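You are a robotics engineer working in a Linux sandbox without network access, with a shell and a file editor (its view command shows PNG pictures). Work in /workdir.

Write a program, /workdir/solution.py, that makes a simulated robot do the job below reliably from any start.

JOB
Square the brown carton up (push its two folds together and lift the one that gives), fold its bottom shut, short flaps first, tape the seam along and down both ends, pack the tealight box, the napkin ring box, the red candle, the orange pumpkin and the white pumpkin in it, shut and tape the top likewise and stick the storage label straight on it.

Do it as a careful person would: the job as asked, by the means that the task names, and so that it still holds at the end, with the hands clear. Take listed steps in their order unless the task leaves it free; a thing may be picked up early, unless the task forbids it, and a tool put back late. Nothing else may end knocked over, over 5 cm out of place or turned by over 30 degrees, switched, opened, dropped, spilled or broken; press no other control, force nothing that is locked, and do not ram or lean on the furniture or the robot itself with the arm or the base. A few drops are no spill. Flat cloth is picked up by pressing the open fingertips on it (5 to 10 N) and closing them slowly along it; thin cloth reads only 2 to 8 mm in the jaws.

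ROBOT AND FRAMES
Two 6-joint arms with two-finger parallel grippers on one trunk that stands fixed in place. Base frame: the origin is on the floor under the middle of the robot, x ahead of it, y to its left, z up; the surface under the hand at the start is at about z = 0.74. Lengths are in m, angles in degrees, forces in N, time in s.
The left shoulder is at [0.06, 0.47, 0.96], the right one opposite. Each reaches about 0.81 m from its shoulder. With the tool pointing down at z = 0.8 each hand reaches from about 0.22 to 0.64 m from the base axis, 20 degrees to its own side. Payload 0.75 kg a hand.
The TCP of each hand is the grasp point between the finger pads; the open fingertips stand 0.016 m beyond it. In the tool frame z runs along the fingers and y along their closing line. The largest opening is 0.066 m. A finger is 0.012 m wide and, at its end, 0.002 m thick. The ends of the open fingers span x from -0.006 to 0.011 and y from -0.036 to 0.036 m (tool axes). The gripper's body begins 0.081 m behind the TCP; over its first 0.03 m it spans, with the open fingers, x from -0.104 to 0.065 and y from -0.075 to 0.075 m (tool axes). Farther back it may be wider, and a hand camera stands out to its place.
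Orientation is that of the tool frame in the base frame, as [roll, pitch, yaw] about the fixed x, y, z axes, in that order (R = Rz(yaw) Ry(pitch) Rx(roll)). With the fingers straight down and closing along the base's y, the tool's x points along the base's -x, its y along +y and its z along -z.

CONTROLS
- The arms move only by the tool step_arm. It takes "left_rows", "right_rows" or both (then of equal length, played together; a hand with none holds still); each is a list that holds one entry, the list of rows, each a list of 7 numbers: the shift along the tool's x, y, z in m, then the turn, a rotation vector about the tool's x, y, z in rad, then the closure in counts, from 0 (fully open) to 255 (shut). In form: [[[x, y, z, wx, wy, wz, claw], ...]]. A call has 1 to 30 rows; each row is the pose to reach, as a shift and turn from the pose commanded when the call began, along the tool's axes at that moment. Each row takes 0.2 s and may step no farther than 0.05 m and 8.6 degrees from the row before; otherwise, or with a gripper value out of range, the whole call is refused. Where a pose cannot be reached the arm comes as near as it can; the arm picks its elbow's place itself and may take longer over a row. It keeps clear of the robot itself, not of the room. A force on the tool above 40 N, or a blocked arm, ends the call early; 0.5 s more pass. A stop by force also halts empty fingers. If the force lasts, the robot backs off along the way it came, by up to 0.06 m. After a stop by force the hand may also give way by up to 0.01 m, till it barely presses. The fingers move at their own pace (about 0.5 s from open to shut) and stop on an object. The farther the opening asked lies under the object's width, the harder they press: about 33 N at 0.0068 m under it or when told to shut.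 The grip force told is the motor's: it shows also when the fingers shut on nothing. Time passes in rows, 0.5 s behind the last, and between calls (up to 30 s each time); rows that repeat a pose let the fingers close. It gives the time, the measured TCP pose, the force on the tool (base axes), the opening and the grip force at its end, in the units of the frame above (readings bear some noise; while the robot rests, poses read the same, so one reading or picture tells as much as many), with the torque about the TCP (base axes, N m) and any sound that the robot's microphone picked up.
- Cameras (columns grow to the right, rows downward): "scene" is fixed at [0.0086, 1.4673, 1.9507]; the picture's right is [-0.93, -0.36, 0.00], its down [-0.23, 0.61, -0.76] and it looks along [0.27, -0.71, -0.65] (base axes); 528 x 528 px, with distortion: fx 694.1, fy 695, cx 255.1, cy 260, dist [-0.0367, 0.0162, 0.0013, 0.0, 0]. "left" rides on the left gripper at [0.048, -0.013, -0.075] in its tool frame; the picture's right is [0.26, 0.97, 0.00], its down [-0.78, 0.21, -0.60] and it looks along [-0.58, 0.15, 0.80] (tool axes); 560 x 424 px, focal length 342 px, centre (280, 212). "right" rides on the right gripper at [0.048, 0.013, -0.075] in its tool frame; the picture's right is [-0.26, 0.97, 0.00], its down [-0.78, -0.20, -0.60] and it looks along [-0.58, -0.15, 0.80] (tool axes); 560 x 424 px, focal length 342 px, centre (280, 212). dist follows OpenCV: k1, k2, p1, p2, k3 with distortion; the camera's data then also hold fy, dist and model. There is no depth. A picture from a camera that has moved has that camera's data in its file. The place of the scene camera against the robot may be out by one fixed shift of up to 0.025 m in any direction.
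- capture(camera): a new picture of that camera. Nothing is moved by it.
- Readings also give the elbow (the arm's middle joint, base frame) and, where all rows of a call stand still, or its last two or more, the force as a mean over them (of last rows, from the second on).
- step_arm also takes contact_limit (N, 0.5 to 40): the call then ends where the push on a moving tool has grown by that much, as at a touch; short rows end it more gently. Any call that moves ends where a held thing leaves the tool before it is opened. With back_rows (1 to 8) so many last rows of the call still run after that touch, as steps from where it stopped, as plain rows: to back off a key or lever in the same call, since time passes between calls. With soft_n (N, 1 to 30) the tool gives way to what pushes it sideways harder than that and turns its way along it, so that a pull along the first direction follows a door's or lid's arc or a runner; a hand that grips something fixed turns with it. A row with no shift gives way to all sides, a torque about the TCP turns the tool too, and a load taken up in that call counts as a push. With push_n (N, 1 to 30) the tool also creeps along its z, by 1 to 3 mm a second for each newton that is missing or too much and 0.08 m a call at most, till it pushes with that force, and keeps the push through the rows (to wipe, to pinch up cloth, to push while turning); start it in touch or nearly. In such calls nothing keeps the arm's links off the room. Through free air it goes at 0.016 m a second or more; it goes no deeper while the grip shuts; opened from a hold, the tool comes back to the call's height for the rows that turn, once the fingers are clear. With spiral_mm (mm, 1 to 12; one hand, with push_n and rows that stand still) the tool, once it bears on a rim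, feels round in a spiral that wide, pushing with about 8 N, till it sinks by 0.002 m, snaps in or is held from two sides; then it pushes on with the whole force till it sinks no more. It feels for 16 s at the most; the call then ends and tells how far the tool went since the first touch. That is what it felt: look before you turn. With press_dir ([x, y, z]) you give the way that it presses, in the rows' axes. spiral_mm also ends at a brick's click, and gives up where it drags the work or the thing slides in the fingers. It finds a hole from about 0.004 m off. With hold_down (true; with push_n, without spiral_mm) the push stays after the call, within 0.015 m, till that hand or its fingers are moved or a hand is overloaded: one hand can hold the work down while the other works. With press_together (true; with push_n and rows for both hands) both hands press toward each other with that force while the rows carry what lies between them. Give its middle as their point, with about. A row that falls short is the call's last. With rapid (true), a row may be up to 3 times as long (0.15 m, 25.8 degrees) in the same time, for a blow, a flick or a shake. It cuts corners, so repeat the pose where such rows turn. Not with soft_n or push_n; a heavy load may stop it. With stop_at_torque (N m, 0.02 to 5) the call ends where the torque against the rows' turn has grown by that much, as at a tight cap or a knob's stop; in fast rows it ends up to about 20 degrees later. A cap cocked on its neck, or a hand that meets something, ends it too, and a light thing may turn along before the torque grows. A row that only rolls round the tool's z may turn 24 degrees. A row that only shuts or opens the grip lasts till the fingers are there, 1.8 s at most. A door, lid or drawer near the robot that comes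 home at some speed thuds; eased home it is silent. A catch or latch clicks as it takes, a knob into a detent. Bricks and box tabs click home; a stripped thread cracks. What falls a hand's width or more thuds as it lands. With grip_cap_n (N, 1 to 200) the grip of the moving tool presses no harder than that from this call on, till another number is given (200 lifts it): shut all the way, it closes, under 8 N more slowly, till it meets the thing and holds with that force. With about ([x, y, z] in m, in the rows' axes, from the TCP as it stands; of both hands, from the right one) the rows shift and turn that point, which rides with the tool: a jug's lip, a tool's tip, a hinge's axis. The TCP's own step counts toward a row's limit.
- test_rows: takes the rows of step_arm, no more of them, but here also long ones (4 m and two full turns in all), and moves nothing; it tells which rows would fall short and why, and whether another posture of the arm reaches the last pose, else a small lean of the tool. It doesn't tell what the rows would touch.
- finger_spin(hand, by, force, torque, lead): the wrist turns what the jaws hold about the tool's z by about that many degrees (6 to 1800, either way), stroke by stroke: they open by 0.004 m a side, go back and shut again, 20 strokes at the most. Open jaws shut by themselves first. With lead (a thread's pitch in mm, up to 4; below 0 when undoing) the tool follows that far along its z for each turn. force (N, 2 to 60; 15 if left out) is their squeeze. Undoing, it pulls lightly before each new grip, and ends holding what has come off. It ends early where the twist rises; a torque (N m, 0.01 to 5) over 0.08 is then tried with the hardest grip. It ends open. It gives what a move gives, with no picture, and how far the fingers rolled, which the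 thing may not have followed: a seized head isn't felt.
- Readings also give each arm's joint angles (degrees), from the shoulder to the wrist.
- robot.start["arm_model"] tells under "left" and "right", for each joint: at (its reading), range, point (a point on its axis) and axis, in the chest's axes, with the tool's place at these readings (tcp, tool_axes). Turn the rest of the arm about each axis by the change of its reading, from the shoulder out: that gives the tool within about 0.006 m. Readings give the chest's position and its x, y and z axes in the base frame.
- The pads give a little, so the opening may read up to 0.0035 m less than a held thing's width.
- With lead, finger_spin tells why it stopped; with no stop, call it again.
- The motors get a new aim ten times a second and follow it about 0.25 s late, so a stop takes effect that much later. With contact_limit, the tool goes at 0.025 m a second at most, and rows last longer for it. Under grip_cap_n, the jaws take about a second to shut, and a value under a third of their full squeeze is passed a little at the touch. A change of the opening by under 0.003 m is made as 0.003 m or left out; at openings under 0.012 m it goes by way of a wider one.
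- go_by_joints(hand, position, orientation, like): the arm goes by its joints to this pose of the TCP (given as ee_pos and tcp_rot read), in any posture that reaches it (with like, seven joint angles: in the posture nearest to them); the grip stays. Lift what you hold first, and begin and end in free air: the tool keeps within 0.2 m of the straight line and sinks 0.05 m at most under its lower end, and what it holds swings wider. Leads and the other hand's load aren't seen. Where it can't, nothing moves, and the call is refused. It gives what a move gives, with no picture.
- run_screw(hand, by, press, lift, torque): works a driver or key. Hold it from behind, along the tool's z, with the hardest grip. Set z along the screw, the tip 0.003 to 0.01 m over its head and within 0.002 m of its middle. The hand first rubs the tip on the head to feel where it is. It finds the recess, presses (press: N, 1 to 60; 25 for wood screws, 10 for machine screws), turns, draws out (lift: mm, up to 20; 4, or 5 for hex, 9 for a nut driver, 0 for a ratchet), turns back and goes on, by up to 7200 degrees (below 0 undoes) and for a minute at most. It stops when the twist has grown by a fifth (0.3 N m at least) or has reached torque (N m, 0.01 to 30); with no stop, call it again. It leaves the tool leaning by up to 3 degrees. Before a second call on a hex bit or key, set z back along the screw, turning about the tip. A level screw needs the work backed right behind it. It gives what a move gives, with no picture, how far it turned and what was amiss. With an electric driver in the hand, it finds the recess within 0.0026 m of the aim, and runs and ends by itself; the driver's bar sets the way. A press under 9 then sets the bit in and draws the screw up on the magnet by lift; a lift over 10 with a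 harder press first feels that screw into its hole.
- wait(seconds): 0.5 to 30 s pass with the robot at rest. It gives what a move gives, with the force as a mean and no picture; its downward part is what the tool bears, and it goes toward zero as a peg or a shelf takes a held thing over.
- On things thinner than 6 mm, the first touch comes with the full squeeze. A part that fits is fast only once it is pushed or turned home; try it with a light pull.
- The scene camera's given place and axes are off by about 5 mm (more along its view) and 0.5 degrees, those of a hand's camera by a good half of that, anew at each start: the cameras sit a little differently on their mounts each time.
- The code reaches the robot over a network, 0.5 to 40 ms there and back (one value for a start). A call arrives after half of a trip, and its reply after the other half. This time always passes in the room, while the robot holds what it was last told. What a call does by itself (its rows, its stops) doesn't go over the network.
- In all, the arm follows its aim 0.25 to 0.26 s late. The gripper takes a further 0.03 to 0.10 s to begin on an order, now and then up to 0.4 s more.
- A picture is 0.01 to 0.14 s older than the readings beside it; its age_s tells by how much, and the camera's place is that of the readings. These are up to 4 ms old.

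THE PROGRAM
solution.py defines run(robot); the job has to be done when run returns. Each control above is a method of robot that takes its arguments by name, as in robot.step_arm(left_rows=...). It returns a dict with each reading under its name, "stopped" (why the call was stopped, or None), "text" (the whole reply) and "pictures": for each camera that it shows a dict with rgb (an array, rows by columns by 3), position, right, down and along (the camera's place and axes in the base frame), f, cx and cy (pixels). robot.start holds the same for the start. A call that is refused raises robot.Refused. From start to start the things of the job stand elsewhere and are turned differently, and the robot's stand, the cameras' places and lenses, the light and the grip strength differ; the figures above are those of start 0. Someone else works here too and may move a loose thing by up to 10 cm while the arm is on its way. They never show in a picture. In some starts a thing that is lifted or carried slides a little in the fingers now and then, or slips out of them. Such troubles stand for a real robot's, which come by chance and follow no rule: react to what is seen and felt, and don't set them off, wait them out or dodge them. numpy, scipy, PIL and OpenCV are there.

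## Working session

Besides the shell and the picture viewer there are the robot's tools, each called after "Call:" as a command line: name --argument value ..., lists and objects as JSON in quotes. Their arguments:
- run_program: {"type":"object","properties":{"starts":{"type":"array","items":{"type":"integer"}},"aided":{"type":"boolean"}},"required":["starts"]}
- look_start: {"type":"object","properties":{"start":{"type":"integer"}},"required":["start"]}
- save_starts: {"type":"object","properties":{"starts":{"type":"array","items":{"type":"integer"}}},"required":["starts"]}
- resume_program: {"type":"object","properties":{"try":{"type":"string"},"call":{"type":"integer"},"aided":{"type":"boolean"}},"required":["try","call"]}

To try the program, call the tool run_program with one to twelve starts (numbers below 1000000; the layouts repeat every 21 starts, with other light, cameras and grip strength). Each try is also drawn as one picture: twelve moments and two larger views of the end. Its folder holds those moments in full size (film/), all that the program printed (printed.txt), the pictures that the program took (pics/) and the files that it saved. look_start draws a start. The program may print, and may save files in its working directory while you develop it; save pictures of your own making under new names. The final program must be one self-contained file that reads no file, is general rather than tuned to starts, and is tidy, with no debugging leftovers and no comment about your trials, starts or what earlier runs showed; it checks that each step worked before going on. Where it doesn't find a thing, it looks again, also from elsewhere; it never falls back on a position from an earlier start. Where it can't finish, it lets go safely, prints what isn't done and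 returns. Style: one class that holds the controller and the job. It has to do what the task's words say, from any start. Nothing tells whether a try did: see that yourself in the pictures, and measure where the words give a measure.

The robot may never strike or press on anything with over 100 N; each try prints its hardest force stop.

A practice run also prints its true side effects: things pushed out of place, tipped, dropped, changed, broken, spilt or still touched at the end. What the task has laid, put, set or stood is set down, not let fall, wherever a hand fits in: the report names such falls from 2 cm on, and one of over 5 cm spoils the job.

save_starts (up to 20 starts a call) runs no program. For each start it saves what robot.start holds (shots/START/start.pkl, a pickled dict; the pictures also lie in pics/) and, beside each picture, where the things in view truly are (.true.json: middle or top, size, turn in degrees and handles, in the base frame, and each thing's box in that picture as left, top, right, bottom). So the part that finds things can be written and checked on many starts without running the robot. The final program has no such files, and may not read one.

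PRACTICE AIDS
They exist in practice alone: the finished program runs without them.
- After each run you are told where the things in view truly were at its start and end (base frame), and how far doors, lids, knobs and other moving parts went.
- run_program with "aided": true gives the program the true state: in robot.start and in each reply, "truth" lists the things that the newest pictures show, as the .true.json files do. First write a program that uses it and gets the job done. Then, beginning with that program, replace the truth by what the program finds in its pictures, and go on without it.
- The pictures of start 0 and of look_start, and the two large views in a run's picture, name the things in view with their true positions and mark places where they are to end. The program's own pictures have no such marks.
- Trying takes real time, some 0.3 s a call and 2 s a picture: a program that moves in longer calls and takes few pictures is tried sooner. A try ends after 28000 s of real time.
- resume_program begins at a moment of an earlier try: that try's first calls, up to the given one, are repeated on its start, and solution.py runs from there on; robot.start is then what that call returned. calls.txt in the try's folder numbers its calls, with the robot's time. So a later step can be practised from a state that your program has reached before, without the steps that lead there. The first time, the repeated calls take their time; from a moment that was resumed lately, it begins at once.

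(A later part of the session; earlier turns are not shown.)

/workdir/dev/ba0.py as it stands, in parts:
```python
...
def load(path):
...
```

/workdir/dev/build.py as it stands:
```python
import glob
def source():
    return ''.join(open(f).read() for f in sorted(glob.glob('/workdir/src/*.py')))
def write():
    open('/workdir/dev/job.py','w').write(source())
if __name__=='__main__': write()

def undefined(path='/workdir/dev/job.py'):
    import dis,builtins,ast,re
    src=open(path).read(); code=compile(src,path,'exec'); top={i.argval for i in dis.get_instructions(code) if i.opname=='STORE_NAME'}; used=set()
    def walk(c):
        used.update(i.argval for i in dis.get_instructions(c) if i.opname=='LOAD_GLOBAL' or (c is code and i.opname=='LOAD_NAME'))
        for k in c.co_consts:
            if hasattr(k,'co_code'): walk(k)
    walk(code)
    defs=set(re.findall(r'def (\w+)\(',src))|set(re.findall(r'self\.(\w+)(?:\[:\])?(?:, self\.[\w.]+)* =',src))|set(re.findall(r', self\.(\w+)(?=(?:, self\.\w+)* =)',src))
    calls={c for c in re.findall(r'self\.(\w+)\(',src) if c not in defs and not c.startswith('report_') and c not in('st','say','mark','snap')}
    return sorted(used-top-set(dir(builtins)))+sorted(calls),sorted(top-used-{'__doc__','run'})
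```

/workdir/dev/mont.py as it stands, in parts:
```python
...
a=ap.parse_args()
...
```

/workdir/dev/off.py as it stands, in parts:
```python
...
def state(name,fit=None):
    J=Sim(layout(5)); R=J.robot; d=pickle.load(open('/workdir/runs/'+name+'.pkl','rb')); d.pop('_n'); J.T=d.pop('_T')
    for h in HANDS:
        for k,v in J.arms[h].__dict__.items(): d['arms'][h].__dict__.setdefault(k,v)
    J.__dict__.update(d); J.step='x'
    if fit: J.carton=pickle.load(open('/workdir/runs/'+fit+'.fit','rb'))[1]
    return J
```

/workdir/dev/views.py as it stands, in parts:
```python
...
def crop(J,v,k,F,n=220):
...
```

```bash
cd /workdir; cat src/40_carton.py
```

```text
    # ---------------------------------------------------------------- the carton

    def see_carton(self, hands=HANDS, **doubts):
        """Look at the carton from two sides and bring its state up to date, also trying what a trouble may have made of it."""
        def best_of(states, **others):
            return max([self.fit_carton(views, state, **{**doubts, **others}) for state in states], key=lambda fit: fit[1])

        def moved(state, dx, dy, yaw):
            return altered(state, frame=pose(state.frame[:3, 3] + [dx, dy, 0], turn(Z, yaw) @ state.frame[:3, :3]))

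        states, shifts = [self.carton, *self.guesses], np.linspace(-0.09, 0.09, 5)
        for bearings in ((-35, 25), (25, -25)):
            views = [self.view_of(hand, self.carton.frame[:3, 3] + 0.02 * Z, bearing, 50, 0.37) for hand, bearing in zip(hands, bearings)]
            carton, quality = best_of(states)
            for yaw in (0, 18, -18):
                if quality < (FAIR_FIT if yaw else GOOD_FIT):
                    carton, quality = best_of([carton, *[moved(*change, yaw) for change in itertools.product(states, shifts, shifts)]],
                                              shift=0.018, yaw=8)
            for flap in np.eye(4) if self.troubles and np.max(doubts.get("flaps", 5)) > 4 else ():
                carton = best_of([carton, *[altered(carton, upper=np.where(flap, angle, carton.upper)) for angle in range(0, 100, 15)]],
                                 shift=0.002, yaw=0.5, flaps=1 + 5 * flap)[0]
            carton, quality = best_of([carton], shift=0.003, yaw=1)
            self.report_carton(carton, quality, views)
            if quality > FAIR_FIT:
                self.carton, self.guesses = carton, []
                return views
        raise Unfinished("the carton is not as it should be")

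    def check_carton(self, *hands):
        """Make sure, from where the hands have got to, that the carton has not been moved meanwhile."""
        self.settle(*hands)
        views = [self.look(hand) for hand in hands]
        carton, quality = self.fit_carton(views, self.carton, 0.006, 1.5, 0, 2)
        self.say("check", hands, "q%.2f" % quality, (carton.frame - self.carton.frame)[:3, 3].round(3) * 1e3)
        if self.troubles < 2 and (quality < 0.15 or gap(carton.frame, self.carton.frame)[0] > 0.012):
            raise Unfinished("the carton is not where it was")

    def lies(self):
        """Whether the carton lies on its side."""
        return self.carton.frame[2, 2] < 0.5

    def floor(self):
        """Frame on the table under the lower wall of the lying carton."""
        return self.carton.frame @ inverse(lying_carton(np.eye(4), self.carton.skew + 90).frame)

    @staticmethod
    def at_fold(floor, hand, point, lean=0):
        """Pose of a hand at a fold.

        The left bears on it with both fingertips; the right with one, while the other lies on top and sets its height.
        """
        rotation = turn(X, -24 - lean) @ aim(-Z, X) if hand == "left" else turn(X, 12 + lean) @ aim(-Z, Y)
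        return floor @ at_tip(point, rotation, FOLD_TIP[hand])

    def plan_folds(self, floor):
        """Where along its folds the hands have most room to take the flat carton: that place, and their plans."""
        def reach_down(hand, along):
            return [self.at_fold(floor, hand, [along, FOLD[hand] - SIDE[hand] * 0.011, height]) for height in (0.1, 0)]

        found = []
        for along in (0, 0.02, -0.02, 0.04, -0.04):
            plans = {hand: self.best(hand, reach_down, [(hand, along * share)], self.room("table", "carton"), FOLD_JAWS[hand])
                     for hand, share in zip(HANDS, (0.4, 1))}
            if all(plans.values()):
                found.append((min(0.008, *[plan.room for plan in plans.values()]) - abs(along) / 20, plans))
        return max(found, key=lambda entry: entry[0], default=(-1, None))

    def make_room(self):
        """Slide the flat carton a little if there is no room for the fingers beside its folds."""
        floor = self.floor()
        if self.plan_folds(floor)[0] > 0.001:
            return
        outline = block_points([-0.142, FOLD["right"], 0.01], [0.142, FOLD["left"], 0.01], 0.02)
        best = (-np.inf, None)
        for dx, dy, yaw in itertools.product((0, -0.03, 0.03), np.arange(-0.06, 0.061, 0.02), (0, -12, 12)):
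            moved = floor @ pose([dx, dy - 0.085, 0], turn(Z, yaw)) @ pose([0, 0.085, 0])
            effort = (np.hypot(dx, dy) + abs(yaw) / 300) / 25
            if (0.008 - effort > best[0] and apply(moved, -0.085 * Y)[0] > self.table_edge + 0.1
                    and clearance(apply(moved, outline), self.room("table", "carton")) > 0.004):
                best = max(best, (self.plan_folds(moved)[0] - effort, moved), key=lambda entry: entry[0])
        if best[0] < self.plan_folds(floor)[0]:
            return

        def slide(hand, lean):
            spot = np.array([0, -0.085 - 0.14 * SIDE[hand], 0.012])
            jaws = unit(np.cross(apply(inverse(floor), SHOULDER[hand]) - spot, Z))
            touch = at_tip(spot, turn(jaws, -lean) @ aim(-Z, jaws))
            return [pose(0.06 * Z) @ floor @ touch, floor @ touch, best[1] @ touch, pose(0.06 * Z) @ best[1] @ touch]

        paths = {hand: self.begin(hand, slide, [(hand, lean) for lean in (25, 40, 55)], self.room("table", "carton")).path
                 for hand in HANDS}
        for stage, force in ((1, 0), (1, 5), (2, 5), (2, 0), (3, 0)):
            self.move(0.04, pushes={hand: -force * Z for hand in HANDS}, **{hand: paths[hand][stage] for hand in HANDS})
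        self.carton = lying_carton(best[1], 2)
        self.see_carton(skew=0, flaps=0)

    def square_up(self):
        """Push the folds together and lift the right one, then lead that one on past square, so that the walls stay square."""
        self.see_carton(skew=3 + 5 * bool(self.guesses), flaps=0)
        opened = self.carton.skew + 90
        if opened > 70:
            return
        if opened < 8:
            self.make_room()
        floor = self.floor()
        plans = self.plan_folds(floor)[1]
        if not plans:
            raise Unfinished("the carton's folds are out of reach")
        level, inset = {hand: 0.003 for hand in HANDS}, 0.0
        inward = np.clip(floor[1, 3] + 0.01, 0.03, 0.17)

        def place(hand, y, z, lean=0):
            return self.at_fold(floor, hand, [plans[hand].option[1], y + SIDE[hand] * inset, level[hand] + z], lean)

        def beside(out, left, right):
            fold = -0.12 * Y - turn(X, -opened * (opened > 8)) @ [0, 0.17, 0]
            return {"left": place("left", FOLD["left"] + out, left), "right": place("right", fold[1] - out, fold[2] + right)}

        def squeeze(force, down=0.0):
            return {hand: SIDE[hand] * force * floor[:3, 1] - down * (hand == "left") * Z for hand in HANDS}

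        def slack():
            meant, found = (np.subtract(*[apply(tool(hand), FOLD_TIP[hand]) for hand in HANDS]) for tool in (self.goal, self.tool))
            return np.linalg.norm(meant @ floor[:3, 1:3]) - np.linalg.norm(found @ floor[:3, 1:3])

        def bent(opening, tilt=0):
            corner = -np.interp(opening + tilt, [42, 104], [0.12, 0.12 + inward]) * Y
            left = corner + turn(X, tilt) @ [0, 0.24, 0] + np.interp(opening, [42, 55], [0, 0.005]) * Z
            right = corner - turn(X, tilt - opening) @ [0, 0.171, 0] + 0.001 * Z
            return {"left": place("left", *left[1:], max(tilt / 3, opening - tilt - 62)),
                    "right": place("right", *right[1:], np.interp(opening, [0, 42, 55, 75], [0, 7, 7, 18]))}

        def bend(force, *stations):
            self.move(0.05, pushes=squeeze(force, np.interp(stations[-1][0], [20, 42, 55], [6, 3, 0])),
                      **{hand: [bent(*station)[hand] for station in stations] for hand in HANDS})
            self.st(f"bend {slack() * 1e3:.0f}")
            if not -0.014 < slack() < 0.02:
                raise Unfinished("the carton's fold " + ("slips from the fingers" if slack() > 0 else "does not give"))

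        def lead(force, *openings):
            self.move(0.05, pushes={"right": -force * Z}, right=[pose(-0.004 * Z) @ bent(opening)["right"] for opening in openings])
            self.st(f"lead {openings[-1]}")

        for hand in HANDS:
            self.arms[hand].point, self.arms[hand].claw = FOLD_TIP[hand], closure(FOLD_JAWS[hand])
            self.travel(hand, plans[hand].posture)
        self.check_carton(*HANDS)
        self.guesses = [lying_carton(floor @ pose(-np.interp(angle, [10, 40], [0, inward]) * Y), angle) for angle in range(2, 90, 14)]
        self.move(0.08, exact=True, **beside(0.011, 0.014, 0.017))
        feeling = HANDS if opened < 8 else ["left"]
        self.feel(-Z, 0.04, *feeling)
        level.update({hand: self.tip(hand)[2] - floor[2, 3] for hand in feeling})
        self.say("level", level); self.st("felt")
        self.move(0.02, **beside(0.011, 0.002, 0.003))
        self.move(0.02, **beside(0.0, 0.002, 0.003))
        for _ in range(2):
            self.move(0.01, pushes=squeeze(4, 5), **beside(0.0, 0.0, 0.003))
            inset += slack() / 2
            self.st(f"pinch {inset * 1e3:.1f}")
        if inset > 0.014:
            raise Unfinished("the fingers miss the carton's folds")
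        for force, opening in ((4, 9), (8, 9), (12, 9), (12, 13), (9, 20), (6, 30), (4, 42)):
            if opening > opened:
                bend(force, [opening], [opening])
        bend(3, [max(55, opened)], (max(62, opened), 10), (75, 16))
        bend(2, (90, 14), (108, 11))
        self.press(right=-8 * Z)
        self.st("pressed")
        self.move(0.03, pushes={"left": 0 * Z}, left=self.shifted("left", floor[:3, :3] @ [0, 0.02, 0.005]))
        self.st("left off")
        self.move(left=self.shifted("left", floor[:3, :3] @ [0, 0.12, 0.06]))
        lead(7, 110)
        lead(4, 120, 129)
        self.pause(7)
        lead(2, 120, 110, 97)
        lead(0, 88)
        self.move(right=self.shifted("right", floor[:3, :3] @ [0, -0.08, 0.04]))
        self.claw(1, right=OPEN)
        self.carton = lying_carton(floor @ pose(-inward * Y), 88)
        self.see_carton(skew=8, flaps=0)
        if abs(self.carton.skew) > 20:
            raise Unfinished("the carton does not stay square")

    def awkwardness(self, foot, *works):
        """How badly the carton stands on a place for clearing things and for the hands' reach, above all at some kinds of work."""
        beyond = [(np.linalg.norm(apply(foot, wrist) - SHOULDER[hand]) - reach) * (weight if kind in works else 0.1)
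                  for kind, (hand, wrist, reach, weight) in FAR_WRISTS.items()]
        beyond += [1.5 * (0.045 - clearance(apply(foot, FOOTPRINT), self.room("table", "carton"))),
                   max(self.table_edge + 0.115, 0.35) - foot[0, 3]]
        yaw = np.degrees(np.arctan2(foot[1, 0], foot[0, 0]))
        return np.linalg.norm([*np.maximum(beyond, 0), (yaw - 35) / 1000, *(WORK_PLACE - foot[:2, 3]) / 30])

    def work_place(self, *works):
        """The best place on the table for the carton to stand on."""
        def foot(place):
            return pose([*place[:2], TABLE], turn(Z, place[2]))

        best = np.array([*WORK_PLACE, 35])
        for step in (5, 3, 2, 1, 0.5):
            around = best + np.array(list(itertools.product((0, -step, step), repeat=3))) * [0.01, 0.01, 2]
            best = min(around, key=lambda place: self.awkwardness(foot(place), *works))
        self.say("work place", *best, self.awkwardness(foot(best), *works), "".join(w[0] for w in works))
        return foot(best)

    def arrange(self, *works):
        """Move the standing carton if there is a clearly better place for some kinds of work."""
        height = self.carton.frame[2, 3] - TABLE
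        place = self.work_place(*works)
        gain = self.awkwardness(pose(-height * Z) @ self.carton.frame, *works) - self.awkwardness(place, *works)
        self.say("gain", works[0], gain)
        if gain > (0.008 if self.troubles else 0.03):
            if self.arms["right"].holds == GUN:
                self.return_gun()
            if self.carry_carton([place @ pose(height * Z, turn(Z, yaw)) for yaw in (0, -4, -8)], (0, -0.025, -0.045), height + 0.012, -0.003):
                self.see_carton(skew=1, flaps=2)

    def carry_carton(self, ends, asides=(0.02, 0.035, 0.05, 0.005), height=0.195, room=-0.012):
        """Clamp the carton by its end walls and set it down in that one of some poses which leaves the hands most room.

        Tells whether there is room at all. The fingertips meet the walls nearly end on, for only their pads grip card.
        """
        start = self.carton.frame
        higher = pose(max(0, TABLE + 0.088 - start[2, 3]) * Z)

        def way(end):
            lifted, over = [pose((TABLE + height - frame[2, 3]) * Z) @ frame for frame in (start, end)]
            return [start, lifted, blend(lifted, over, 0.5), over, pose(0.012 * Z) @ end, pose(-0.001 * Z) @ end]

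        def clamp(hand, end, aside, roll, lean):
            wall = inverse(start) @ higher @ wall_frame(self.carton, 2 + int(SIDE[hand]))
            touch = wall @ at_tip([CARD / 2, SIDE[hand] * aside, 0], turn(X, roll) @ turn(Y, lean) @ aim(-X, Y))
            return [start @ touch @ pose(-0.02 * Z), *[frame @ touch for frame in way(end)], end @ touch @ pose(-0.02 * Z)]

        def choices(hand, end, aside):
            return hand, clamp, list(itertools.product([hand], [end], [aside], range(-180, 180, 15), (9, -5))), self.room("carton")

        best, paths = (room,), {}
        for rank, choice in enumerate(itertools.product(ends, asides)):
            if best[0] < 0.006 - rank / 8000:
                plans = [self.best(*choices(hand, *choice)) for hand in HANDS]
                best = max(best, (min(plan.room if plan else -1 for plan in plans) - rank / 8000, *choice), key=lambda entry: entry[0])
        if len(best) == 1:
            return False
        end, frames = best[1], way(best[1])

        def squeeze(frame, force):
            return {hand: SIDE[hand] * force * frame[:3, 1] for hand in HANDS}

        for hand in HANDS:
            self.arms[hand].point, self.arms[hand].claw = TIP * Z, OPEN
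            paths[hand] = self.begin(*choices(hand, *best[1:])).path
        self.check_carton(*HANDS)
        self.move(0.04, **{hand: paths[hand][1] for hand in HANDS})
        self.guesses = [altered(self.carton, frame=end)]
        self.press(**squeeze(start, 5.5))
        for stage, frame in enumerate(frames[1:], 2):
            self.st("carry")
            if abs(np.linalg.norm(self.tip("left") - self.tip("right")) - 2 * HALF[1] - CARD) > 0.015:
                raise Unfinished("the carton is not between the hands")
            self.move(0.06, 30, pushes=squeeze(frame, 5.5), **{hand: paths[hand][stage] for hand in HANDS})
        self.carton = self.guesses.pop()
        self.press(**squeeze(end, 0))
        self.move(0.05, **{hand: paths[hand][-1] for hand in HANDS})
        self.st("down")
        return True

    def stand_up(self):
        """Stand the lying carton at the work place with its bottom up."""
        if self.troubles:
            self.see_carton(skew=8, flaps=0)
        place = self.work_place("folding", "taping") @ pose((CREASE[0] + FLAP) * Z)
        if self.lies() and not self.carry_carton([place @ pose(rotation=turn(Z, yaw)) for yaw in (0, -3, -6, -9)]):
            raise Unfinished("the hands have no room to stand the carton up")

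    def lay_down(self):
        """Lay the carton on its side again, so that the left hand can take it by a flap."""
        self.see_carton(skew=1, flaps=0)
        if self.lies():
            return
        self.arrange("folding")
        place, things = self.work_place(*FAR_WRISTS), self.room("table", "carton")
        outline = block_points([-0.07, -END, -CREASE[0] - FLAP], [-0.07, END, TOP], 0.02)
        ends = [pose([max(self.table_edge + 0.045, 0.3) + x, place[1, 3] + y, TABLE + HALF[0] + CARD / 2], turn(Z, yaw) @ turn(Y, -90))
                for x, y, yaw in itertools.product((0, 0.03), (0, 0.03, -0.03, 0.06), (16, 22, 28))]
        if not self.carry_carton([end for end in ends if clearance(apply(end, outline), things) > 0.008
                                  and self.can(*self.ways_upright(pose(0.012 * X) @ end, place))]):
            raise Unfinished("the hands have no room to lay the carton down")

    def ways_upright(self, start, place):
        """The choices for taking the lying carton by its uppermost flap and setting it on a place."""
        flap = flap_frame(carton_at(np.eye(4), self.carton.skew), 0, 0, -1)
        end = place @ pose(TOP * Z, turn(Y, 180))
        over = end @ pose([-0.04, 0, -0.06])
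        frames = [start, pose(0.03 * Z) @ blend(start, over, 0.25), over, end @ pose([-0.004, 0, -0.008]), end]

        def pinch(along, slant, jaws):
            grip = flap @ at_tip([0, -along, FLAP - 0.022], turn(X, slant) @ aim(-Z, jaws * X))
            return [start @ grip @ pose(-0.05 * Z), *[frame @ grip for frame in frames], end @ grip @ pose(-0.05 * Z)]

        spots = [(0, 30), (0.03, 33), (0.06, 33), (0.035, 42)]
        return "left", pinch, [(*spot, jaws) for spot in spots for jaws in (-1, 1)], self.room("carton")

    def set_upright(self):
        """Set the lying carton on its taped bottom."""
        self.see_carton(skew=0, flaps=0)
        if not self.lies():
            return
        place = self.work_place(*FAR_WRISTS)
        path = self.begin(*self.ways_upright(self.carton.frame, place)).path
        self.check_carton("left")
        self.guesses = [carton_at(place @ pose(TOP * Z), lower=(90, 90, 90, 90))]
        self.move(0.06, exact=True, left=path[1])
        self.claw(6, 22, left=SHUT)
        self.st("pinched")
        if self.arms["left"].width < 0.001:
            raise Unfinished("the fingers miss the carton's flap")
        for tool in path[2:-1]:
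            self.move(0.06, 30, left=tool)
            self.st("upright")
        self.settle("left")
        self.carton = self.guesses.pop()
        self.claw(3, 200, left=OPEN)
        self.move(left=path[-1])
        self.see_carton(skew=1)

    def fold_short_flaps(self):
        """Fold both short flaps at once, well past level, so that they stay nearly shut."""
        self.see_carton(skew=6)
        self.arrange("folding", "taping")
        square = carton_at(self.carton.frame @ pose(rotation=turn(Z, self.carton.skew / 2)))
        first = self.carton.upper[1::2].min()
        angles = [first - 12, *np.linspace(first, 121, 7)]

        def flap(hand, angle):
            return flap_frame(square, 2 + int(SIDE[hand]), angle)

        def fold(hand, flattest):
            path = [at_tip(apply(flap(hand, angle), [np.interp(angle, [60, 110], [0.003, 0.0055]), 0, np.interp(angle, [60, 133], [0.06, 0.045])]),
                           flap(hand, 0)[:3, :3] @ turn(Y, np.interp(angle, [95 - flattest, 60, 90, 133], [flattest, 35, 30, 22])) @ aim(-Z, -Y))
                    for angle in angles]
            return [path[0] @ pose(-0.015 * Z), *path, pose(0.1 * Z) @ path[-1] @ pose(rotation=turn(Y, -15))]

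        paths = {}
        for hand in HANDS:
            self.arms[hand].point, self.arms[hand].claw = TIP * Z, OPEN
            paths[hand] = self.begin(hand, fold, [(hand, 82), (hand, 76)]).path
        self.check_carton(*HANDS)
        self.move(0.08, exact=True, **{hand: paths[hand][1] for hand in HANDS})
        for stage, angle in enumerate(angles[1:], 2):
            self.move(0.045, pushes={hand: -min((angle - first) / 9, 4) * flap(hand, angle)[:3, 0] for hand in HANDS},
                      **{hand: paths[hand][stage] for hand in HANDS})
            self.st(f"short {angle:.0f}")
        self.pause(9)
        self.move(0.08, pushes={hand: 0 * Z for hand in HANDS}, **{hand: paths[hand][-1] for hand in HANDS})
        self.carton = carton_at(square.frame, 0, (0, 78, 0, 78), self.carton.lower)
        self.see_carton(flaps=(3, 10, 3, 10))
        if self.carton.upper[1::2].min() < 65:
            raise Unfinished("the short flaps do not stay down")

    def fold_long_flaps(self):
        """Hold the short flaps down with one hand and fold the long ones over them by pressing on their corners."""
        carton = self.carton

        def wedge(lean):
            return [carton.frame @ at_tip([x, 0, CREASE[1] + z], turn(X, lean) @ turn(Y, tilt) @ aim(-Z, Y))
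                    for x, z, tilt in ((-0.03, 0.125, -35), (0.002, 0.06, -18), (0.002, 0.03, -12), (0.002, -0.015, -10))]

        def on_corner(hand, side, skew, angle, above=0.0):
            end, aside = -SIDE[hand], -0.002 * side
            corner = apply(inverse(carton.frame) @ flap_frame(carton, side, angle), FLAP * Z) + [aside, 0.118 * end, above + 0.002]
            return carton.frame @ at_tip(corner, turn(Z, skew) @ turn(X, 18 * end) @ aim(-end * Y, -end * Z), FINGER_BACK * [1, end, 1])

        def press(hand, side, skew):
            first = carton.upper[side]
            path = [on_corner(hand, side, skew, *stage) for stage in ((first, 0.04), (first,), (60,), (89,), (70,), (55,), (55, 0.035))]
            return [*path, path[-1] @ pose(-0.07 * Z)]

        def prepare(hand, side):
            self.arms[hand].claw, self.arms[hand].point = 250, FINGER_BACK * [1, -SIDE[hand], 1]
            plans[hand] = self.begin(hand, press, [(hand, side, skew) for skew in (0, -15, 15, -30, 30)], self.room("carton"), 0)
            self.move(0.08, exact=True, **{hand: on_corner(*plans[hand].option, carton.upper[side], 0.008)})

        def fold(hand, *angles):
            side = plans[hand].option[1]
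            for angle in [angle for angle in angles if angle > carton.upper[side] - 8]:
                short = (self.tool(hand) - self.goal(hand))[2, 3]
                force = np.clip(200 * short - self.arms[hand].push[2], 4, 9) + 3 * (angle > 85) if angle > 30 else 5
                self.move(0.035, pushes={hand: -force * Z}, **{hand: on_corner(*plans[hand].option, angle)})
                carton.upper[side] = angle
                self.st(f"long {angle} {force:.1f}")

        def leave(hand):
            self.move(0.06, pushes={hand: 0 * Z}, **{hand: plans[hand].path[-4:-2]})
            self.move(**{hand: plans[hand].path[-2:]})

        leans, plans = [(lean,) for lean in (0, 4, -4)], {}
        second = "right" if self.best("right", wedge, leans, ()) else "left"
        first = OTHER[second]
        hold = self.begin(second, wedge, leans).path
        self.check_carton(second)
        prepare(first, 0)
        self.move(0.08, exact=True, **{second: hold[1:3]})
        self.move(0.04, **{second: hold[3]})
        fold(first, 0, 15, 30, 45)
        self.move(0.08, **{second: hold[2::-1]})
        fold(first, 56, 67, 78, 89)
        prepare(second, 2)
        fold(second, 0, 15, 30, 36)
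        leave(first)
        fold(second, 45, 56, 67, 78, 89)
        self.pause(14)
        leave(second)
        for arm in self.arms.values():
            arm.point, arm.claw = TIP * Z, OPEN
        carton.upper[:] = 52, 88, 52, 88
        self.see_carton(skew=1, flaps=(10, 2, 10, 2))
        if self.carton.upper[::2].min() < 35:
            raise Unfinished("the long flaps do not stay folded")
```

```bash
cd /workdir; cat src/70_label.py; cat dev/h.py dev/go.py dev/off.py dev/sum.sh dev/lg.sh
```

```text
    # ---------------------------------------------------------------- the label

    def fetch_label(self):
        """Pinch the label's free end and draw it off its feeder."""
        arm = self.arms["right"]

        def peel(yaw, pitch):
            rotation = turn(Y, pitch) @ turn(Z, yaw) @ aim(X, Z)
            return [self.things[LABEL] @ at_tip([x, 0, z], rotation)
                    for x, z in ((-0.1, 0.03), (-0.07, 0), (-0.043, -0.004), (-0.055, 0.015), (-0.1, 0.13))]

        arm.claw, arm.point = closure(0.022), TIP * Z
        options = list(itertools.product((0, 15, -15, 30, -30), (35, 40, 45, 50)))
        plan = self.come_to("right", LABEL, lambda: self.begin("right", peel, options, self.room(LABEL), 0.022))
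        place = self.things[LABEL]
        for tool in plan.path[1:3]:
            self.move(0.04, exact=True, right=tool)
        self.grasp("right", LABEL, 200)
        arm.grip = inverse(at_tip([-0.043, 0, 0], turn(Y, -DROOP) @ turn(Z, plan.option[0]) @ aim(X, Z)))
        self.move(0.04, right=plan.path[3:])
        frame, quality = self.fit_thing(LABEL, [self.look("right")], place, (0.002, 0.002, 0.001, 0, 0, 0.02))
        self.report_label("left behind", quality)
        if quality > 0.45:
            arm.holds, self.things[LABEL] = None, frame
            raise Unfinished("the label stays on its feeder")

    def label_place(self, aside):
        """Frame of the label on the top, along the seam and so far beside it."""
        return self.carton.frame @ pose([-aside, 0, TOP], turn(Z, 90))

    def ready_to_dab(self, aside):
        """Bring the left hand beside the label's place; gives a function that presses so far along from the label's middle."""
        def bear(x, lean):
            return [self.label_place(aside) @ at_tip([x, 0, z], turn(Y, lean) @ aim(-Z, -Y)) for z in (0.035, 0.014, 0.004)]

        def sweep(lean):
            return [bear(x, lean)[0] for x in (0.09, -0.047)]

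        def dab(x):
            self.move(0.06, pushes={"left": 0 * Z}, left=[self.shifted("left", 0.01 * Z), bear(x, lean)[1]])
            self.move(0.03, pushes={"left": -8 * Z}, left=[bear(x, lean)[2]] * 3)

        self.arms["left"].claw, self.arms["left"].point = closure(0.045), TIP * Z
        lean, = self.begin("left", sweep, [(35,), (43,), (51,)]).option
        self.check_carton("left")
        return dab

    def lay_label(self):
        """Lay the label on the top and hold it down while the fingers leave it."""
        def lay(aside):
            return [self.label_place(aside) @ at_tip([x, 0, z], turn(Y, pitch + DROOP), -0.043 * X) @ inverse(arm.grip) for x, z, pitch in (
                (-0.028, 0.11, 20), (-0.028, 0.07, 20), (-0.031, 0.05, 25), (-0.036, 0.025, 38), (-0.038, 0.012, 47),
                (-0.08, 0.012, 47), (-0.12, 0.07, 47))]

        if self.label_aside is not None:
            return
        arm = self.arms["right"]
        self.see_carton(("left", "left"), skew=0, flaps=0)
        if not arm.holds:
            self.arrange("folding")
            self.fetch_label()
        aside, = self.begin("right", lay, [(-0.044,), (0.044,)], self.room("carton")).option
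        frame = self.tool("right") @ arm.grip
        views = [self.view_of("left", frame[:3, 3], 0, 55, 0.25)]
        frame, quality = self.fit_thing(LABEL, views, frame, (0.003, 0.006, 0, 0, 0, 0.12))
        self.report_label("in hand", quality, frame, views)
        if quality > 0.3:
            arm.grip = inverse(self.tool("right")) @ frame
        path, dab = lay(aside), self.ready_to_dab(aside)
        self.move(0.05, exact=True, right=path[:2])
        self.move(0.03, 20, right=path[2:5])
        self.report_label("laid")
        dab(0.017)
        self.release("right", 0.017)
        self.things[LABEL], self.label_aside = self.label_place(aside), aside
        self.move(0.03, right=path[5:])
        self.report_label("left")
        self.move(0.06, pushes={"left": 0 * Z}, left=self.shifted("left", 0.03 * Z))

    def smooth_label(self):
        """Press the label on all over, and see that it lies straight."""
        self.rest("right")
        if self.troubles:
            self.see_carton(("left", "left"), skew=0, flaps=0)
        dab, wanted = self.ready_to_dab(self.label_aside), self.label_place(self.label_aside)
        for x in (0.047, 0.03, 0, -0.03, -0.047):
            dab(x)
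        self.move(0.06, pushes={"left": 0 * Z}, left=self.shifted("left", 0.03 * Z))
        self.arms["left"].claw = OPEN
        views = [self.view_of("left", wanted[:3, 3], 0, 70, 0.25)]
        frame, quality = self.fit_thing(LABEL, views, wanted, (0.008, 0.008, 0.001, 0, 0, 0.1))
        self.report_label("stuck", quality, frame, views)
        if quality < 0.3 or gap(frame, wanted)[1] > 8:
            raise Unfinished("the label is not straight on the top")
import sys, os, pickle, time
sys.path.insert(0,'/workdir/dev')
from job import *
np.set_printoptions(precision=4,suppress=True,linewidth=200)
DRY=[]
class Proxy:
    def __init__(s,r): s.r=r; s.n=0; s.start=r.start; s.Refused=r.Refused; s.T={}; s.fresh=set(); s.up(r.start)
    def up(s,x):
        s.fresh=set()
        for t in x.get('truth',[]) or []:
            n=t['name'].replace('brown carton ',''); s.T[n]=t; s.fresh.add(n)
    def __getattr__(s,k):
        f=getattr(s.r,k)
        def g(**a):
            x=f(**a); s.n+=1; s.up(x)
            extra=[l for l in x['text'].split('\n') if not l.startswith(('time:','left_','right_','chest','taken','stops so far','stopped in','heard: rip')) and 'joints allow' not in l]
            if x.get('stopped') or extra: [print(f'[{s.n}] !! {k}',x.get('stopped'),extra,file=f,flush=True) for f in (open('log.txt','a'),)]
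            return x
        return g
class Dev(CartonPacker):
    def __init__(self,robot,state=None):
        if state is None: super().__init__(Proxy(robot))
        else:
            d=pickle.load(open(state if state[0]=='/' else '/workdir/runs/'+state+'.pkl','rb')); n=d.pop('_n'); T=d.pop('_T')
            self.__dict__.update(d); self.robot=Proxy(robot); self.robot.n=n; self.robot.T={**T,**self.robot.T}; self.heard=''
            fresh=CartonPacker(robot) if 'left_joint angles' in robot.start else None
            for h in HANDS:
                for k,v in fresh.arms[h].__dict__.items(): self.arms[h].__dict__.setdefault(k,v)
            for k,v in fresh.__dict__.items(): self.__dict__.setdefault(k,v)
            if 'time' in robot.start: print('resumed',n,self.reply['time'],robot.start['time'])
        os.makedirs('v',exist_ok=True)
    def say(self,*a): print(f'[{self.robot.n} {self.reply["time"]:.0f}s]',*[round(float(x),4) if isinstance(x,(float,np.floating)) else x for x in a],flush=True,file=open('log.txt','a'))
    def note(self,reply):
        super().note(reply)
        with open('log.pk','ab') as f: pickle.dump({h:(self.robot.n,reply['time'],a.sent,a.read,a.goal,a.push,np.array(reply[h+'_force']),np.array(reply[h+'_moment']),a.width) for h,a in self.arms.items()},f)
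        return reply
    def mark(self,name):
        self.note(self.robot.wait(seconds=0.5))
        d={k:v for k,v in self.__dict__.items() if k!='robot'}; d['_n']=self.robot.n; d['_T']=self.robot.T
        pickle.dump(d,open(name+'.pkl','wb')); self.say('MARK',name)
    def look(self,hand,tag=''):
        v=super().look(hand); v.truth={k:self.robot.T[k] for k in self.robot.fresh}; v.tools={h:self.tool(h) for h in HANDS}; v.n=self.robot.n
        pickle.dump(v,open(f'v/{self.robot.n:04d}_{hand}{tag}.pkl','wb')); cv2.imwrite(f'v/{self.robot.n:04d}_{hand}{tag}.jpg',v.rgb[...,::-1])
        return v
    def report_carton(self,c,q,views):
        T=self.robot.T; e=''
        if 'left wall' in T and 'right wall' in T:
            B=true_box(self,0); e='err %s y%.1f'%(((c.frame-B)[:3,3]*1e3).round(),(np.degrees(np.arctan2(-c.frame[0,1],c.frame[1,1])-np.arctan2(B[1,0],B[0,0]))+90)%180-90)
        self.say('carton q%.2f'%q,e,'skew %.1f'%c.skew,c.upper.round()); self.st('',''); pickle.dump((self.carton,c,[v.n for v in views]),open(f'v/{self.robot.n:04d}.fit','wb'))
        for v in views: cv2.imwrite(f'v/{v.n:04d}_fit.jpg',draw(v,carton_solids(c)))
    def report_thing(self,name,frame,match,q):
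        t=self.robot.T.get({GUN:'red tape gun',LABEL:'storage label'}.get(name,name)); e=''
        if t: e=((frame[:3,3]-np.array(t['handles'][0] if name==GUN else t['centre']))*1e3).round(),'y%.0f'%((np.degrees(np.arctan2(frame[1,0],frame[0,0]))-t['yaw']+45)%90-45)
        self.say('see',name,'m%.2f q%.2f'%(match,q),*e)
    def report_gun(self,frame=None,q=0,views=(),tag=''):
        arm=self.arms['right']; G=self.tool('right')@arm.grip; g=self.robot.T.get('red tape gun'); B=self.carton.frame
        if frame is not None:
            D=inverse(G)@frame; self.say('gun fit q%.2f'%q,(D[:3,3]*1e3).round(),np.degrees(rotvec(D[:3,:3])).round(1)); G=frame
            for v in views:
                im=np.ascontiguousarray(v.rgb[...,::-1]); im[~v.clear]//=2
                for _,p in SHAPES[GUN]+[(0,lathe([(.012,-.025),(.012,.025)],ROLLER[:2]))]: cv2.polylines(im,[cv2.convexHull(project(v,apply(G,p))[0].round().astype(np.int32))],True,(255,255,0))
                cv2.imwrite(f'v/{v.n:04d}_fit.jpg',im)
        e=''
        if g:
            hd=np.array(g['handles'][0]); d=G[:3,:3].T@(np.array(g['centre'])-hd); T=self.robot.T
            sw=np.cross(unit([.0934,.017,0]),unit(d)); ro=hd+G[:3,:3]@cv2.Rodrigues(sw)[0]@[.2345,-.035,0]
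            e='true',(apply(inverse(true_box(self,0)),ro)*1e3).round().astype(int),'sw',np.degrees(sw[1:]).round().astype(int)
        self.say(tag,(apply(inverse(B)@G,ROLLER)*1e3).round().astype(int),*e,'w%.1f F%d q2 %.1f'%(arm.width*1e3,np.linalg.norm(arm.force),np.degrees(arm.asked-arm.read)[1]),self.heard.replace('heard: ',''))
    def report_label(self,tag,q=0,frame=None,views=()):
        if not views: self.snap()
        t=self.robot.T.get('storage label'); arm=self.arms['right']; e=''
        if t:
            F=self.tool('right')@arm.grip if arm.holds and tag!='laid' else self.carton.frame@pose(.058*Z,turn(Z,90))
            e=(apply(inverse(F),t['centre'])*1e3).round(),'tilt',t['tilt'],'y%.0f'%((t['yaw']-np.degrees(np.arctan2(F[1,1],F[0,1]))+45)%90-45)
        if frame is not None: D=inverse(F)@frame if t else frame; e=(*e,'fit',(D[:3,3]*1e3).round(),np.degrees(rotvec(D[:3,:3])).round(1))
        for v in views:
            im=np.ascontiguousarray(v.rgb[...,::-1]); cv2.polylines(im,[cv2.convexHull(project(v,apply(frame,SHAPES[LABEL][0][1]))[0].round().astype(np.int32))],True,(255,0,0)); cv2.imwrite(f'v/{v.n:04d}_fit.jpg',im)
        self.say('label',tag,'q%.2f'%q,*e)
    def attempt(self,step,*d):
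        self.stepname=step.__name__+''.join('_'+x.split()[0] for x in d[:1] if x not in HANDS)
        while os.path.exists(self.stepname+'.pkl'): self.stepname+='2'
        self.say('STEP',self.stepname)
        if step.__name__=='let_go' and not getattr(self,'LETGO',0): return
        ok=super().attempt(step,*d)
        if ok: self.done=getattr(self,'done',0)+1; self.mark(self.stepname)
        return ok
    def complain(self,t):
        import traceback
        self.nt=getattr(self,'nt',0)+1; self.say('TROUBLE',self.nt,self.stepname,str(t)[:130],'@',' '.join(f'{f.name}:{f.lineno}' for f in traceback.extract_tb(t.__traceback__)[1:]))
        self.snap('_trouble'); self.mark(f'trouble{self.nt}')
    def go_on(self,most=99):
        """work() without the steps already done"""
        A,k=self.attempt,[0]; d0=getattr(self,'done',0)
        def att(*a):
            k[0]+=1
            return True if k[0]<=d0 or k[0]>d0+most else A(*a)
        type(self).attempt,old=(lambda s,*a:att(*a)),type(self).attempt
        self.work()
    def plan(self,hand,path_of,options=((),),*a,**k): return super().plan(hand,path_of,getattr(self,'FORCE',{}).get(path_of.__name__,options),*a,**k)
    def snap(self,tag=''):
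        p=self.robot.capture(camera='scene')['pictures']['scene']; cv2.imwrite(f'v/{self.robot.n:04d}_scene{tag}.jpg',p['rgb'][...,::-1])
    def st(self,tag='',hands='lr'):
        T=self.robot.T; F=self.robot.fresh
        a=' '.join(''.join(w[0] for w in n.split())+f'={T[n]["now"]:.1f}' for n in sorted(F) if 'now' in T[n] and abs(T[n]['now'])>0.6 and not('bottom' in n and abs(T[n]['now']-90)<.6) and n!='back wall' and not(n=='left wall' and 'right wall' in F))
        c=T['brown carton'] if 'brown carton' in F else None
        self.say(tag,a,'C(%d %d %d y%d t%d)'%(*np.round(np.array(c['centre'])*1e3),c['yaw'],c['tilt']) if c else '',*['|%s e%d,%d,%d F%.1f,%.1f,%.0f w%.1f'%(h[0],*np.round((self.tool(h)-self.goal(h))[:3,3]*1e3),*self.felt(h),self.arms[h].width*1e3) for h in HANDS if h[0] in hands])

def readlog(run):
    out=[]
    with open(f'/workdir/runs/{run}/log.pk','rb') as f:
        while True:
            try: out.append(pickle.load(f))
            except EOFError: return out
def true_box(J,off=(-0.001,0.005,0)):
    T=J.robot.T; l,r=np.array(T['left wall']['centre']),np.array(T['right wall']['centre']); d=l-r
    return pose((l+r)/2+off,turn(Z,np.degrees(np.arctan2(-d[0],d[1]))))

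def draw(v,solids):
    im=np.ascontiguousarray(v.rgb[...,::-1]); im[~v.clear]//=2
    P=np.vstack([apply(f,corners(-h,h)) for f,h in solids]); l,t=along_lines(P,np.vstack([BLOCK_EDGES+k for k in range(0,len(P),8)]),.006)
    S=P[l[:,0]]*(1-t)+P[l[:,1]]*t
    for c,r in project(v,S[~hidden(v.frame[:3,3],S,solids)])[0].round().astype(int):
        if 0<=c<560 and 0<=r<424: im[r,c]=(255,255,0)
    return im
"""go.py STATE step step ...  -> writes solution.py"""
import sys,build; build.write(); u=build.undefined(); any(u) and print("UNDEFINED",u[0],"unused",u[1])
st=sys.argv[1]; steps=sys.argv[2:]
open('/workdir/solution.py','w').write(f'''import sys; sys.path.insert(0,'/workdir/dev')
from h import *
def run(robot):
    J=Dev(robot{'' if st=='-' else ','+repr(st)})
    for s in {steps!r}:
        exec(s if '.' in s else 'J.'+s+('' if '(' in s else '()'))
        if '.' not in s: J.mark(s.split('(')[0]+('2' if os.path.exists(s.split('(')[0]+'.pkl') else ''))
''')
"""offline copy of a checkpoint, on the kinematic fake robot"""
import sys; sys.path.insert(0,'/workdir/dev')
from sim import *
def state(name,fit=None):
    J=Sim(layout(5)); R=J.robot; d=pickle.load(open('/workdir/runs/'+name+'.pkl','rb')); d.pop('_n'); J.T=d.pop('_T')
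    for h in HANDS:
        for k,v in J.arms[h].__dict__.items(): d['arms'][h].__dict__.setdefault(k,v)
    J.__dict__.update(d); J.step='x'
    if fit: J.carton=pickle.load(open('/workdir/runs/'+fit+'.fit','rb'))[1]
    return J
#!/bin/bash
# sum.sh RUN : troubles and last step per start
for d in $(ls -dv /workdir/runs/$1_start*); do echo "== $(basename $d): $(grep -h STEP $d/log.txt | tail -1) $(tail -1 $d/printed.txt | cut -c1-40)"; grep -h TROUBLE $d/log.txt | sed 's/a move fell short: stopped in //; s/; the commanded pose is now the measured one//; s/ (the readings.*@/ @/; s/TROUBLE //' | cut -c1-${W:-190} | head -${N:-5}; done
#!/bin/bash
cut -c1-150 /workdir/runs/$1/log.txt | sed 's/  */ /g; s/\[ /[/g; s/ [0-9]*s\]/]/; s/ F[0-9]* q2 [-.0-9]*//; s/true/t/'
```

```bash
cd /workdir/dev; cat sim.py | head -70; cat views.py | head -40; grep -n "white pumpkin" ../runs/087_start3/log.txt | cut -c1-120 | head -30
```

```text
"""kinematic run of job steps with ideal perception: sim.py [-v] layouts... ; STEPS env = comma list"""
import sys,os,io,contextlib,traceback; sys.path.insert(0,'/workdir/dev')
from views import *
import warnings; warnings.simplefilter('ignore')
class Fake:
    class Refused(Exception): pass
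    def __init__(s): s.start=pickle.load(open('/workdir/shots/5/start.pkl','rb')); s.t=0; s.n=0
    def rep(s):
        s.n+=1; d=dict(time=s.t,stopped=None,text='heard: rip snap')
        for k,a in s.J.arms.items():
            T=arm_chain(k,a.goal)[2]
            d.update({k+'_ee_pos':T[:3,3],k+'_tcp_rot':Rotation.from_matrix(T[:3,:3]).as_euler('xyz',degrees=True),k+'_joint angles':np.degrees(np.insert(a.goal,2,0)),k+'_width':max(0.066*(1-a.claw/255),getattr(s.J,'fake_width',0) if a.claw==255 else 0),k+'_force':np.zeros(3),k+'_finger_force':0})
        return d
    def step_arm(s,**k):
        for n,r in k.items():
            if n.endswith('_rows') and n!='back_rows':
                r=np.array(r[0]); P=[np.eye(4)]+[small_motion(x[:3],x[3:6]) for x in r]; m=len(r)
                g=np.array([gap(a,b) for a,b in zip(P,P[1:])]).max(0)
                assert g[0]<.15 and g[1]<25.8,g
        s.t+=0.2*m+.5; return s.rep()
    def wait(s,seconds): s.t+=seconds; return s.rep()
    def go_by_joints(s,**k): return s.rep()
class Sim(CartonPacker):
    def __init__(s,L):
        R=Fake(); R.J=s; super().__init__(R); s.worst={}; s.verbose=os.environ.get("Q")
        for h in HANDS: s.jump(h,np.radians(SURVEY[0]))
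        s.table_edge=L['edge']; s.carton=lying_carton(L['flat'],2); s.things={k:L[k] for k in SHAPES}
        s.fixtures.append(block(s.things[LABEL], [-0.034, -0.061, -0.075], [0.086, 0.061, 0])); s.gun_home=L[GUN]
    def say(s,*a):
        print(*[round(float(x),3) if isinstance(x,(float,np.floating)) else x for x in a])
        if a[0]=='plan' and a[4]<4 and a[2] not in('roll','up'): s.worst[a[2]]=min(a[4],s.worst.get(a[2],99))
        if a[0]=='work place' and len(a[5])>1: s.worst[a[5]]='%.0f,%.0f,%d'%(a[1]*100,a[2]*100,a[3])
        if a[0]=='plan' and a[2] in('roll','up'): s.worst[a[2]]=s.worst.get(a[2],'')+' '+','.join(str(x) for x in a[3])
        if a[0]=='tuck': s.worst['tuck']=s.worst.get('tuck','')+' %.0f'%a[2]
        if a[0]=='gain' and a[2]>.015: s.worst['g']=s.worst.get('g','')+' %s%.0f'%(a[1][0],a[2]*1e3)
    def st(s,*a): pass
    def see_carton(s,hands=HANDS,**k):
        for h,b in zip(hands,(-35,25)): s.aim_camera(h,s.carton.frame[:3,3]+.02*Z,b,50,.37)
        return []
    def look(s,h): return None
    def play(s,tracks,*a,**k):
        super().play(tracks,*a,**k)
        if s.arms['right'].holds==GUN and 'right' in tracks:
            for q in tracks['right']:
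                T=s.tool_at('right',q)
                if apply(T,s.arms['right'].point)[2]>.8 and abs(T[2,2])>.4: s.worst['twist']=max(s.worst.get('twist',0),round(float(abs(T[2,2])),2))
        m=s.margin('left',s.arms['left'].goal,s.arm_solids('right'),s.arms['left'].width)
        if m<.004: print('ARMS',round(m*1e3)); s.worst['arms_'+s.step]=min(round(m*1e3),s.worst.get('arms_'+s.step,99))
exec(open('/workdir/dev/sim_stubs.py').read())
def layout(n):
    f=f'/workdir/dev/cal/layout{n}.pkl'
    if not os.path.exists(f):
        J,V,T=cal([r for r in RUNS if r.endswith(f'start{n}')][0]); L={k:true_frame(T,k) for k in list(SHAPES)+['flat']}; L[GUN]=L[GUN]@pose(-.006*X); L['edge']=J.find_table_edge(V); pickle.dump(L,open(f,'wb'))
    return pickle.load(open(f,'rb'))
def one(n):
    out=io.StringIO(); t=time.time(); J=Sim(layout(n)); res='ok'
    with contextlib.redirect_stdout(out):
        try:
            for J.step in os.environ.get('STEPS',ALL).split(';'): print('##',J.step); eval('J.'+J.step+('' if '(' in J.step else '()'))
        except Unfinished as e: res=f'FAIL {J.step}: {e}'; res+=' @'+' '.join(f'{f.name}:{f.lineno}' for f in traceback.extract_tb(e.__traceback__)[2:5])
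    return (out.getvalue() if '-v' in sys.argv else '')+f'{n} {res} t={J.robot.t:.0f} calls={J.robot.n} cpu={time.time()-t:.0f} {J.worst}'
if __name__=='__main__':
    from multiprocessing import Pool
    for r in Pool(2).imap(one,[int(a) for a in sys.argv[1:] if a[0]!='-'] or [int(r.split('start')[1]) for r in RUNS]): print(r)
import sys,glob; sys.path.insert(0,'/workdir/dev')
import build; build.write()
from h import *
class Nob:
    Refused=Exception
    def __init__(s): s.start=pickle.load(open('/workdir/shots/5/start.pkl','rb'))
class Off(CartonPacker):
    def __init__(s): super().__init__(Nob())
    def say(s,*a): print(*a)
def load(run,n=18): return [pickle.load(open(f,'rb')) for f in sorted(glob.glob(f'/workdir/runs/{run}/v/*.pkl'))[:n]]
def truth(V):
    T={}
    for v in V: T.update(v.truth)
    return T
RUNS=['005_start5']+['038_start%d'%n for n in (0,2,4,7,8,9,13,16,18,20)]
def show(p): return (255*(np.clip(np.exp(p)-6,0,255)/255)**.7).astype(np.uint8)[...,::-1]
def cal(run):
    J=Off(); J.arms,V=pickle.load(open(f'/workdir/dev/cal/{run[4:]}.pkl','rb'))
    for v in V: v.tints=None
    J.balance_colours(V); return J,V,truth(V)

def yaw(F): return np.degrees(np.arctan2(F[1,0],F[0,0]))
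def true_frame(T,k):
    if k==GUN: g=T['red tape gun']; return pose(g['handles'][0],turn(Z,g['yaw']))
    if k==LABEL: g=T['storage label']; return pose(g['centre'],turn(Z,g['yaw']+90))
    if k=='flat': g=T['brown carton']; return pose([*g['centre'][:2],TABLE],turn(Z,g['yaw']+90))
    return pose([*T[k]['centre'][:2],TABLE+REST_HEIGHT[k]],turn(Z,T[k]['yaw']))
PAL=dict(wood=(90,120,150),other=(40,40,40),green=(0,200,0),blue=(255,80,0),red=(0,0,255),orange=(0,170,255),white=(255,255,255))
def crop(J,v,k,F,n=220):
    P=[project(v,apply(F,p))[0] for _,p in SHAPES[k]]; A=np.vstack(P); c=(A.max(0)+A.min(0))/2; s=n/(1.35*np.ptp(A,axis=0).max())
    M=np.array([[s,0,n/2-s*c[0]],[0,s,n/2-s*c[1]]]); out=[]
    for im in (show(np.log(v.rgb+6.)),(sum(J.tint(v,c)[...,None]*p for c,p in PAL.items())*v.clear[...,None]).astype(np.uint8)):
        im=cv2.warpAffine(np.ascontiguousarray(im),M,(n,n),flags=cv2.INTER_CUBIC)
        for p in P: cv2.polylines(im,[cv2.convexHull(((p@M[:,:2].T+M[:,2])*16).astype(np.int32))],True,(255,255,0),1,cv2.LINE_AA,4)
        out.append(im)
    return np.vstack(out)
11:[38 35s] see white pumpkin m0.34 q0.45 [ 2.  1. -3.] y-17
298:[559 993s] see white pumpkin m0.70 q0.47 [ 2.  0. -3.] y-17
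300:[562 997s] see white pumpkin m0.00 q0.20 [ 4. -3. -6.] y-17
301:[565 1000s] see white pumpkin m0.58 q0.46 [ 5. -0. -5.] y-17
303:[570 1005s] see white pumpkin m0.00 q0.20 [ 4. -3. -6.] y-17
304:[573 1008s] see white pumpkin m0.62 q0.44 [ 3.  1. -3.] y-17
306:[575 1011s] see white pumpkin m0.00 q0.22 [ 2.  2. -0.] y-17
307:[575 1011s] TROUBLE 4 pack_white the white pumpkin does not stay where it is seen @ pack:1991 take_item:1933 come_to
311:[585 1026s] see white pumpkin m0.10 q0.14 [-147. -354.    4.] y-17
312:[585 1026s] see white pumpkin m0.10 q0.21 [-164. -370.    4.] y-17
315:[589 1033s] see white pumpkin m0.03 q0.20 [-0.  2.  0.] y-17
316:[592 1036s] see white pumpkin m0.19 q0.35 [ 2.  1. -2.] y-17
317:[595 1039s] see white pumpkin m0.16 q0.30 [ 2.  1. -3.] y-17
318:[608 1054s] see white pumpkin m0.57 q0.44 [ 3.  1. -4.] y-17
320:[611 1061s] see white pumpkin m0.00 q0.17 [ 1. -1. -3.] y-17
321:[614 1064s] see white pumpkin m0.65 q0.48 [ 4. -0. -4.] y-17
323:[619 1069s] see white pumpkin m0.00 q0.19 [ 1. -1. -3.] y-17
324:[622 1072s] see white pumpkin m0.62 q0.42 [ 4.  1. -4.] y-17
326:[624 1074s] see white pumpkin m0.00 q0.17 [ 4. -3. -6.] y-17
327:[624 1074s] TROUBLE 5 pack_white the white pumpkin does not stay where it is seen @ pack:1991 take_item:1933 come_to
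331:[634 1090s] see white pumpkin m0.10 q0.19 [-171. -362.    4.] y-17
332:[634 1090s] see white pumpkin m0.10 q0.17 [-158. -378.    6.] y-17
335:[638 1097s] see white pumpkin m0.02 q0.19 [ 5. -0. -3.] y-17
336:[641 1100s] see white pumpkin m0.18 q0.34 [ 2.  1. -2.] y-17
337:[644 1103s] see white pumpkin m0.15 q0.30 [ 1.  2. -2.] y-17
338:[657 1118s] see white pumpkin m0.61 q0.48 [ 4.  1. -3.] y-17
340:[662 1126s] see white pumpkin m0.00 q0.19 [ 2. -1. -3.] y-17
341:[665 1129s] see white pumpkin m0.54 q0.38 [ 7. -1. -5.] y-17
343:[668 1133s] see white pumpkin m0.00 q0.20 [ 3. -3. -6.] y-17
344:[671 1136s] see white pumpkin m0.51 q0.40 [ 4. -0. -5.] y-17
```

```bash
cd /workdir/dev; cat mont.py; cat > x_w.py <<'E'
from off import *
J=state('087_start3/trouble4')
ims=[]
for n in (559,562,589,592,595,608):
    v=pickle.load(open(glob.glob(f'/workdir/runs/087_start3/v/{n:04d}_left.pkl')[0],'rb')); v.tints=None
    ims.append(crop(J,v,'white pumpkin',J.things['white pumpkin'],200))
cv2.imwrite('/tmp/a.png',np.hstack(ims))
E
python x_w.py
```

```text
#!/usr/bin/env python3
"""mont.py [-c cols] [-s scale] [-g gamma] files... -> /tmp/a.png"""
import sys, argparse
from PIL import Image, ImageDraw
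ap=argparse.ArgumentParser(); ap.add_argument('-c',type=int,default=3); ap.add_argument('-s',type=float,default=1); ap.add_argument('-g',type=float,default=0.7); ap.add_argument('-o',default='/tmp/a.png'); ap.add_argument('-b',default=None); ap.add_argument('f',nargs='+')
a=ap.parse_args()
ims=[Image.open(f).convert('RGB') for f in a.f]
if a.b: ims=[i.crop(tuple(map(int,a.b.split(',')))) for i in ims]
ims=[i.resize((int(i.width*a.s),int(i.height*a.s)),Image.LANCZOS).point(lambda v:min(255,int(255*(v/255)**a.g))) for i in ims]
w=max(i.width for i in ims); h=max(i.height for i in ims); c=min(a.c,len(ims))
W=Image.new('RGB',(w*c,h*((len(ims)+c-1)//c)))
d=ImageDraw.Draw(W)
for k,i in enumerate(ims):
    W.paste(i,((k%c)*w,(k//c)*h)); p=a.f[k].split('/'); d.text(((k%c)*w+3,(k//c)*h+2),(p[-3][4:]+' ' if len(p)>2 else '')+p[-1][:-4],fill=(0,255,255))
W.save(a.o)
```

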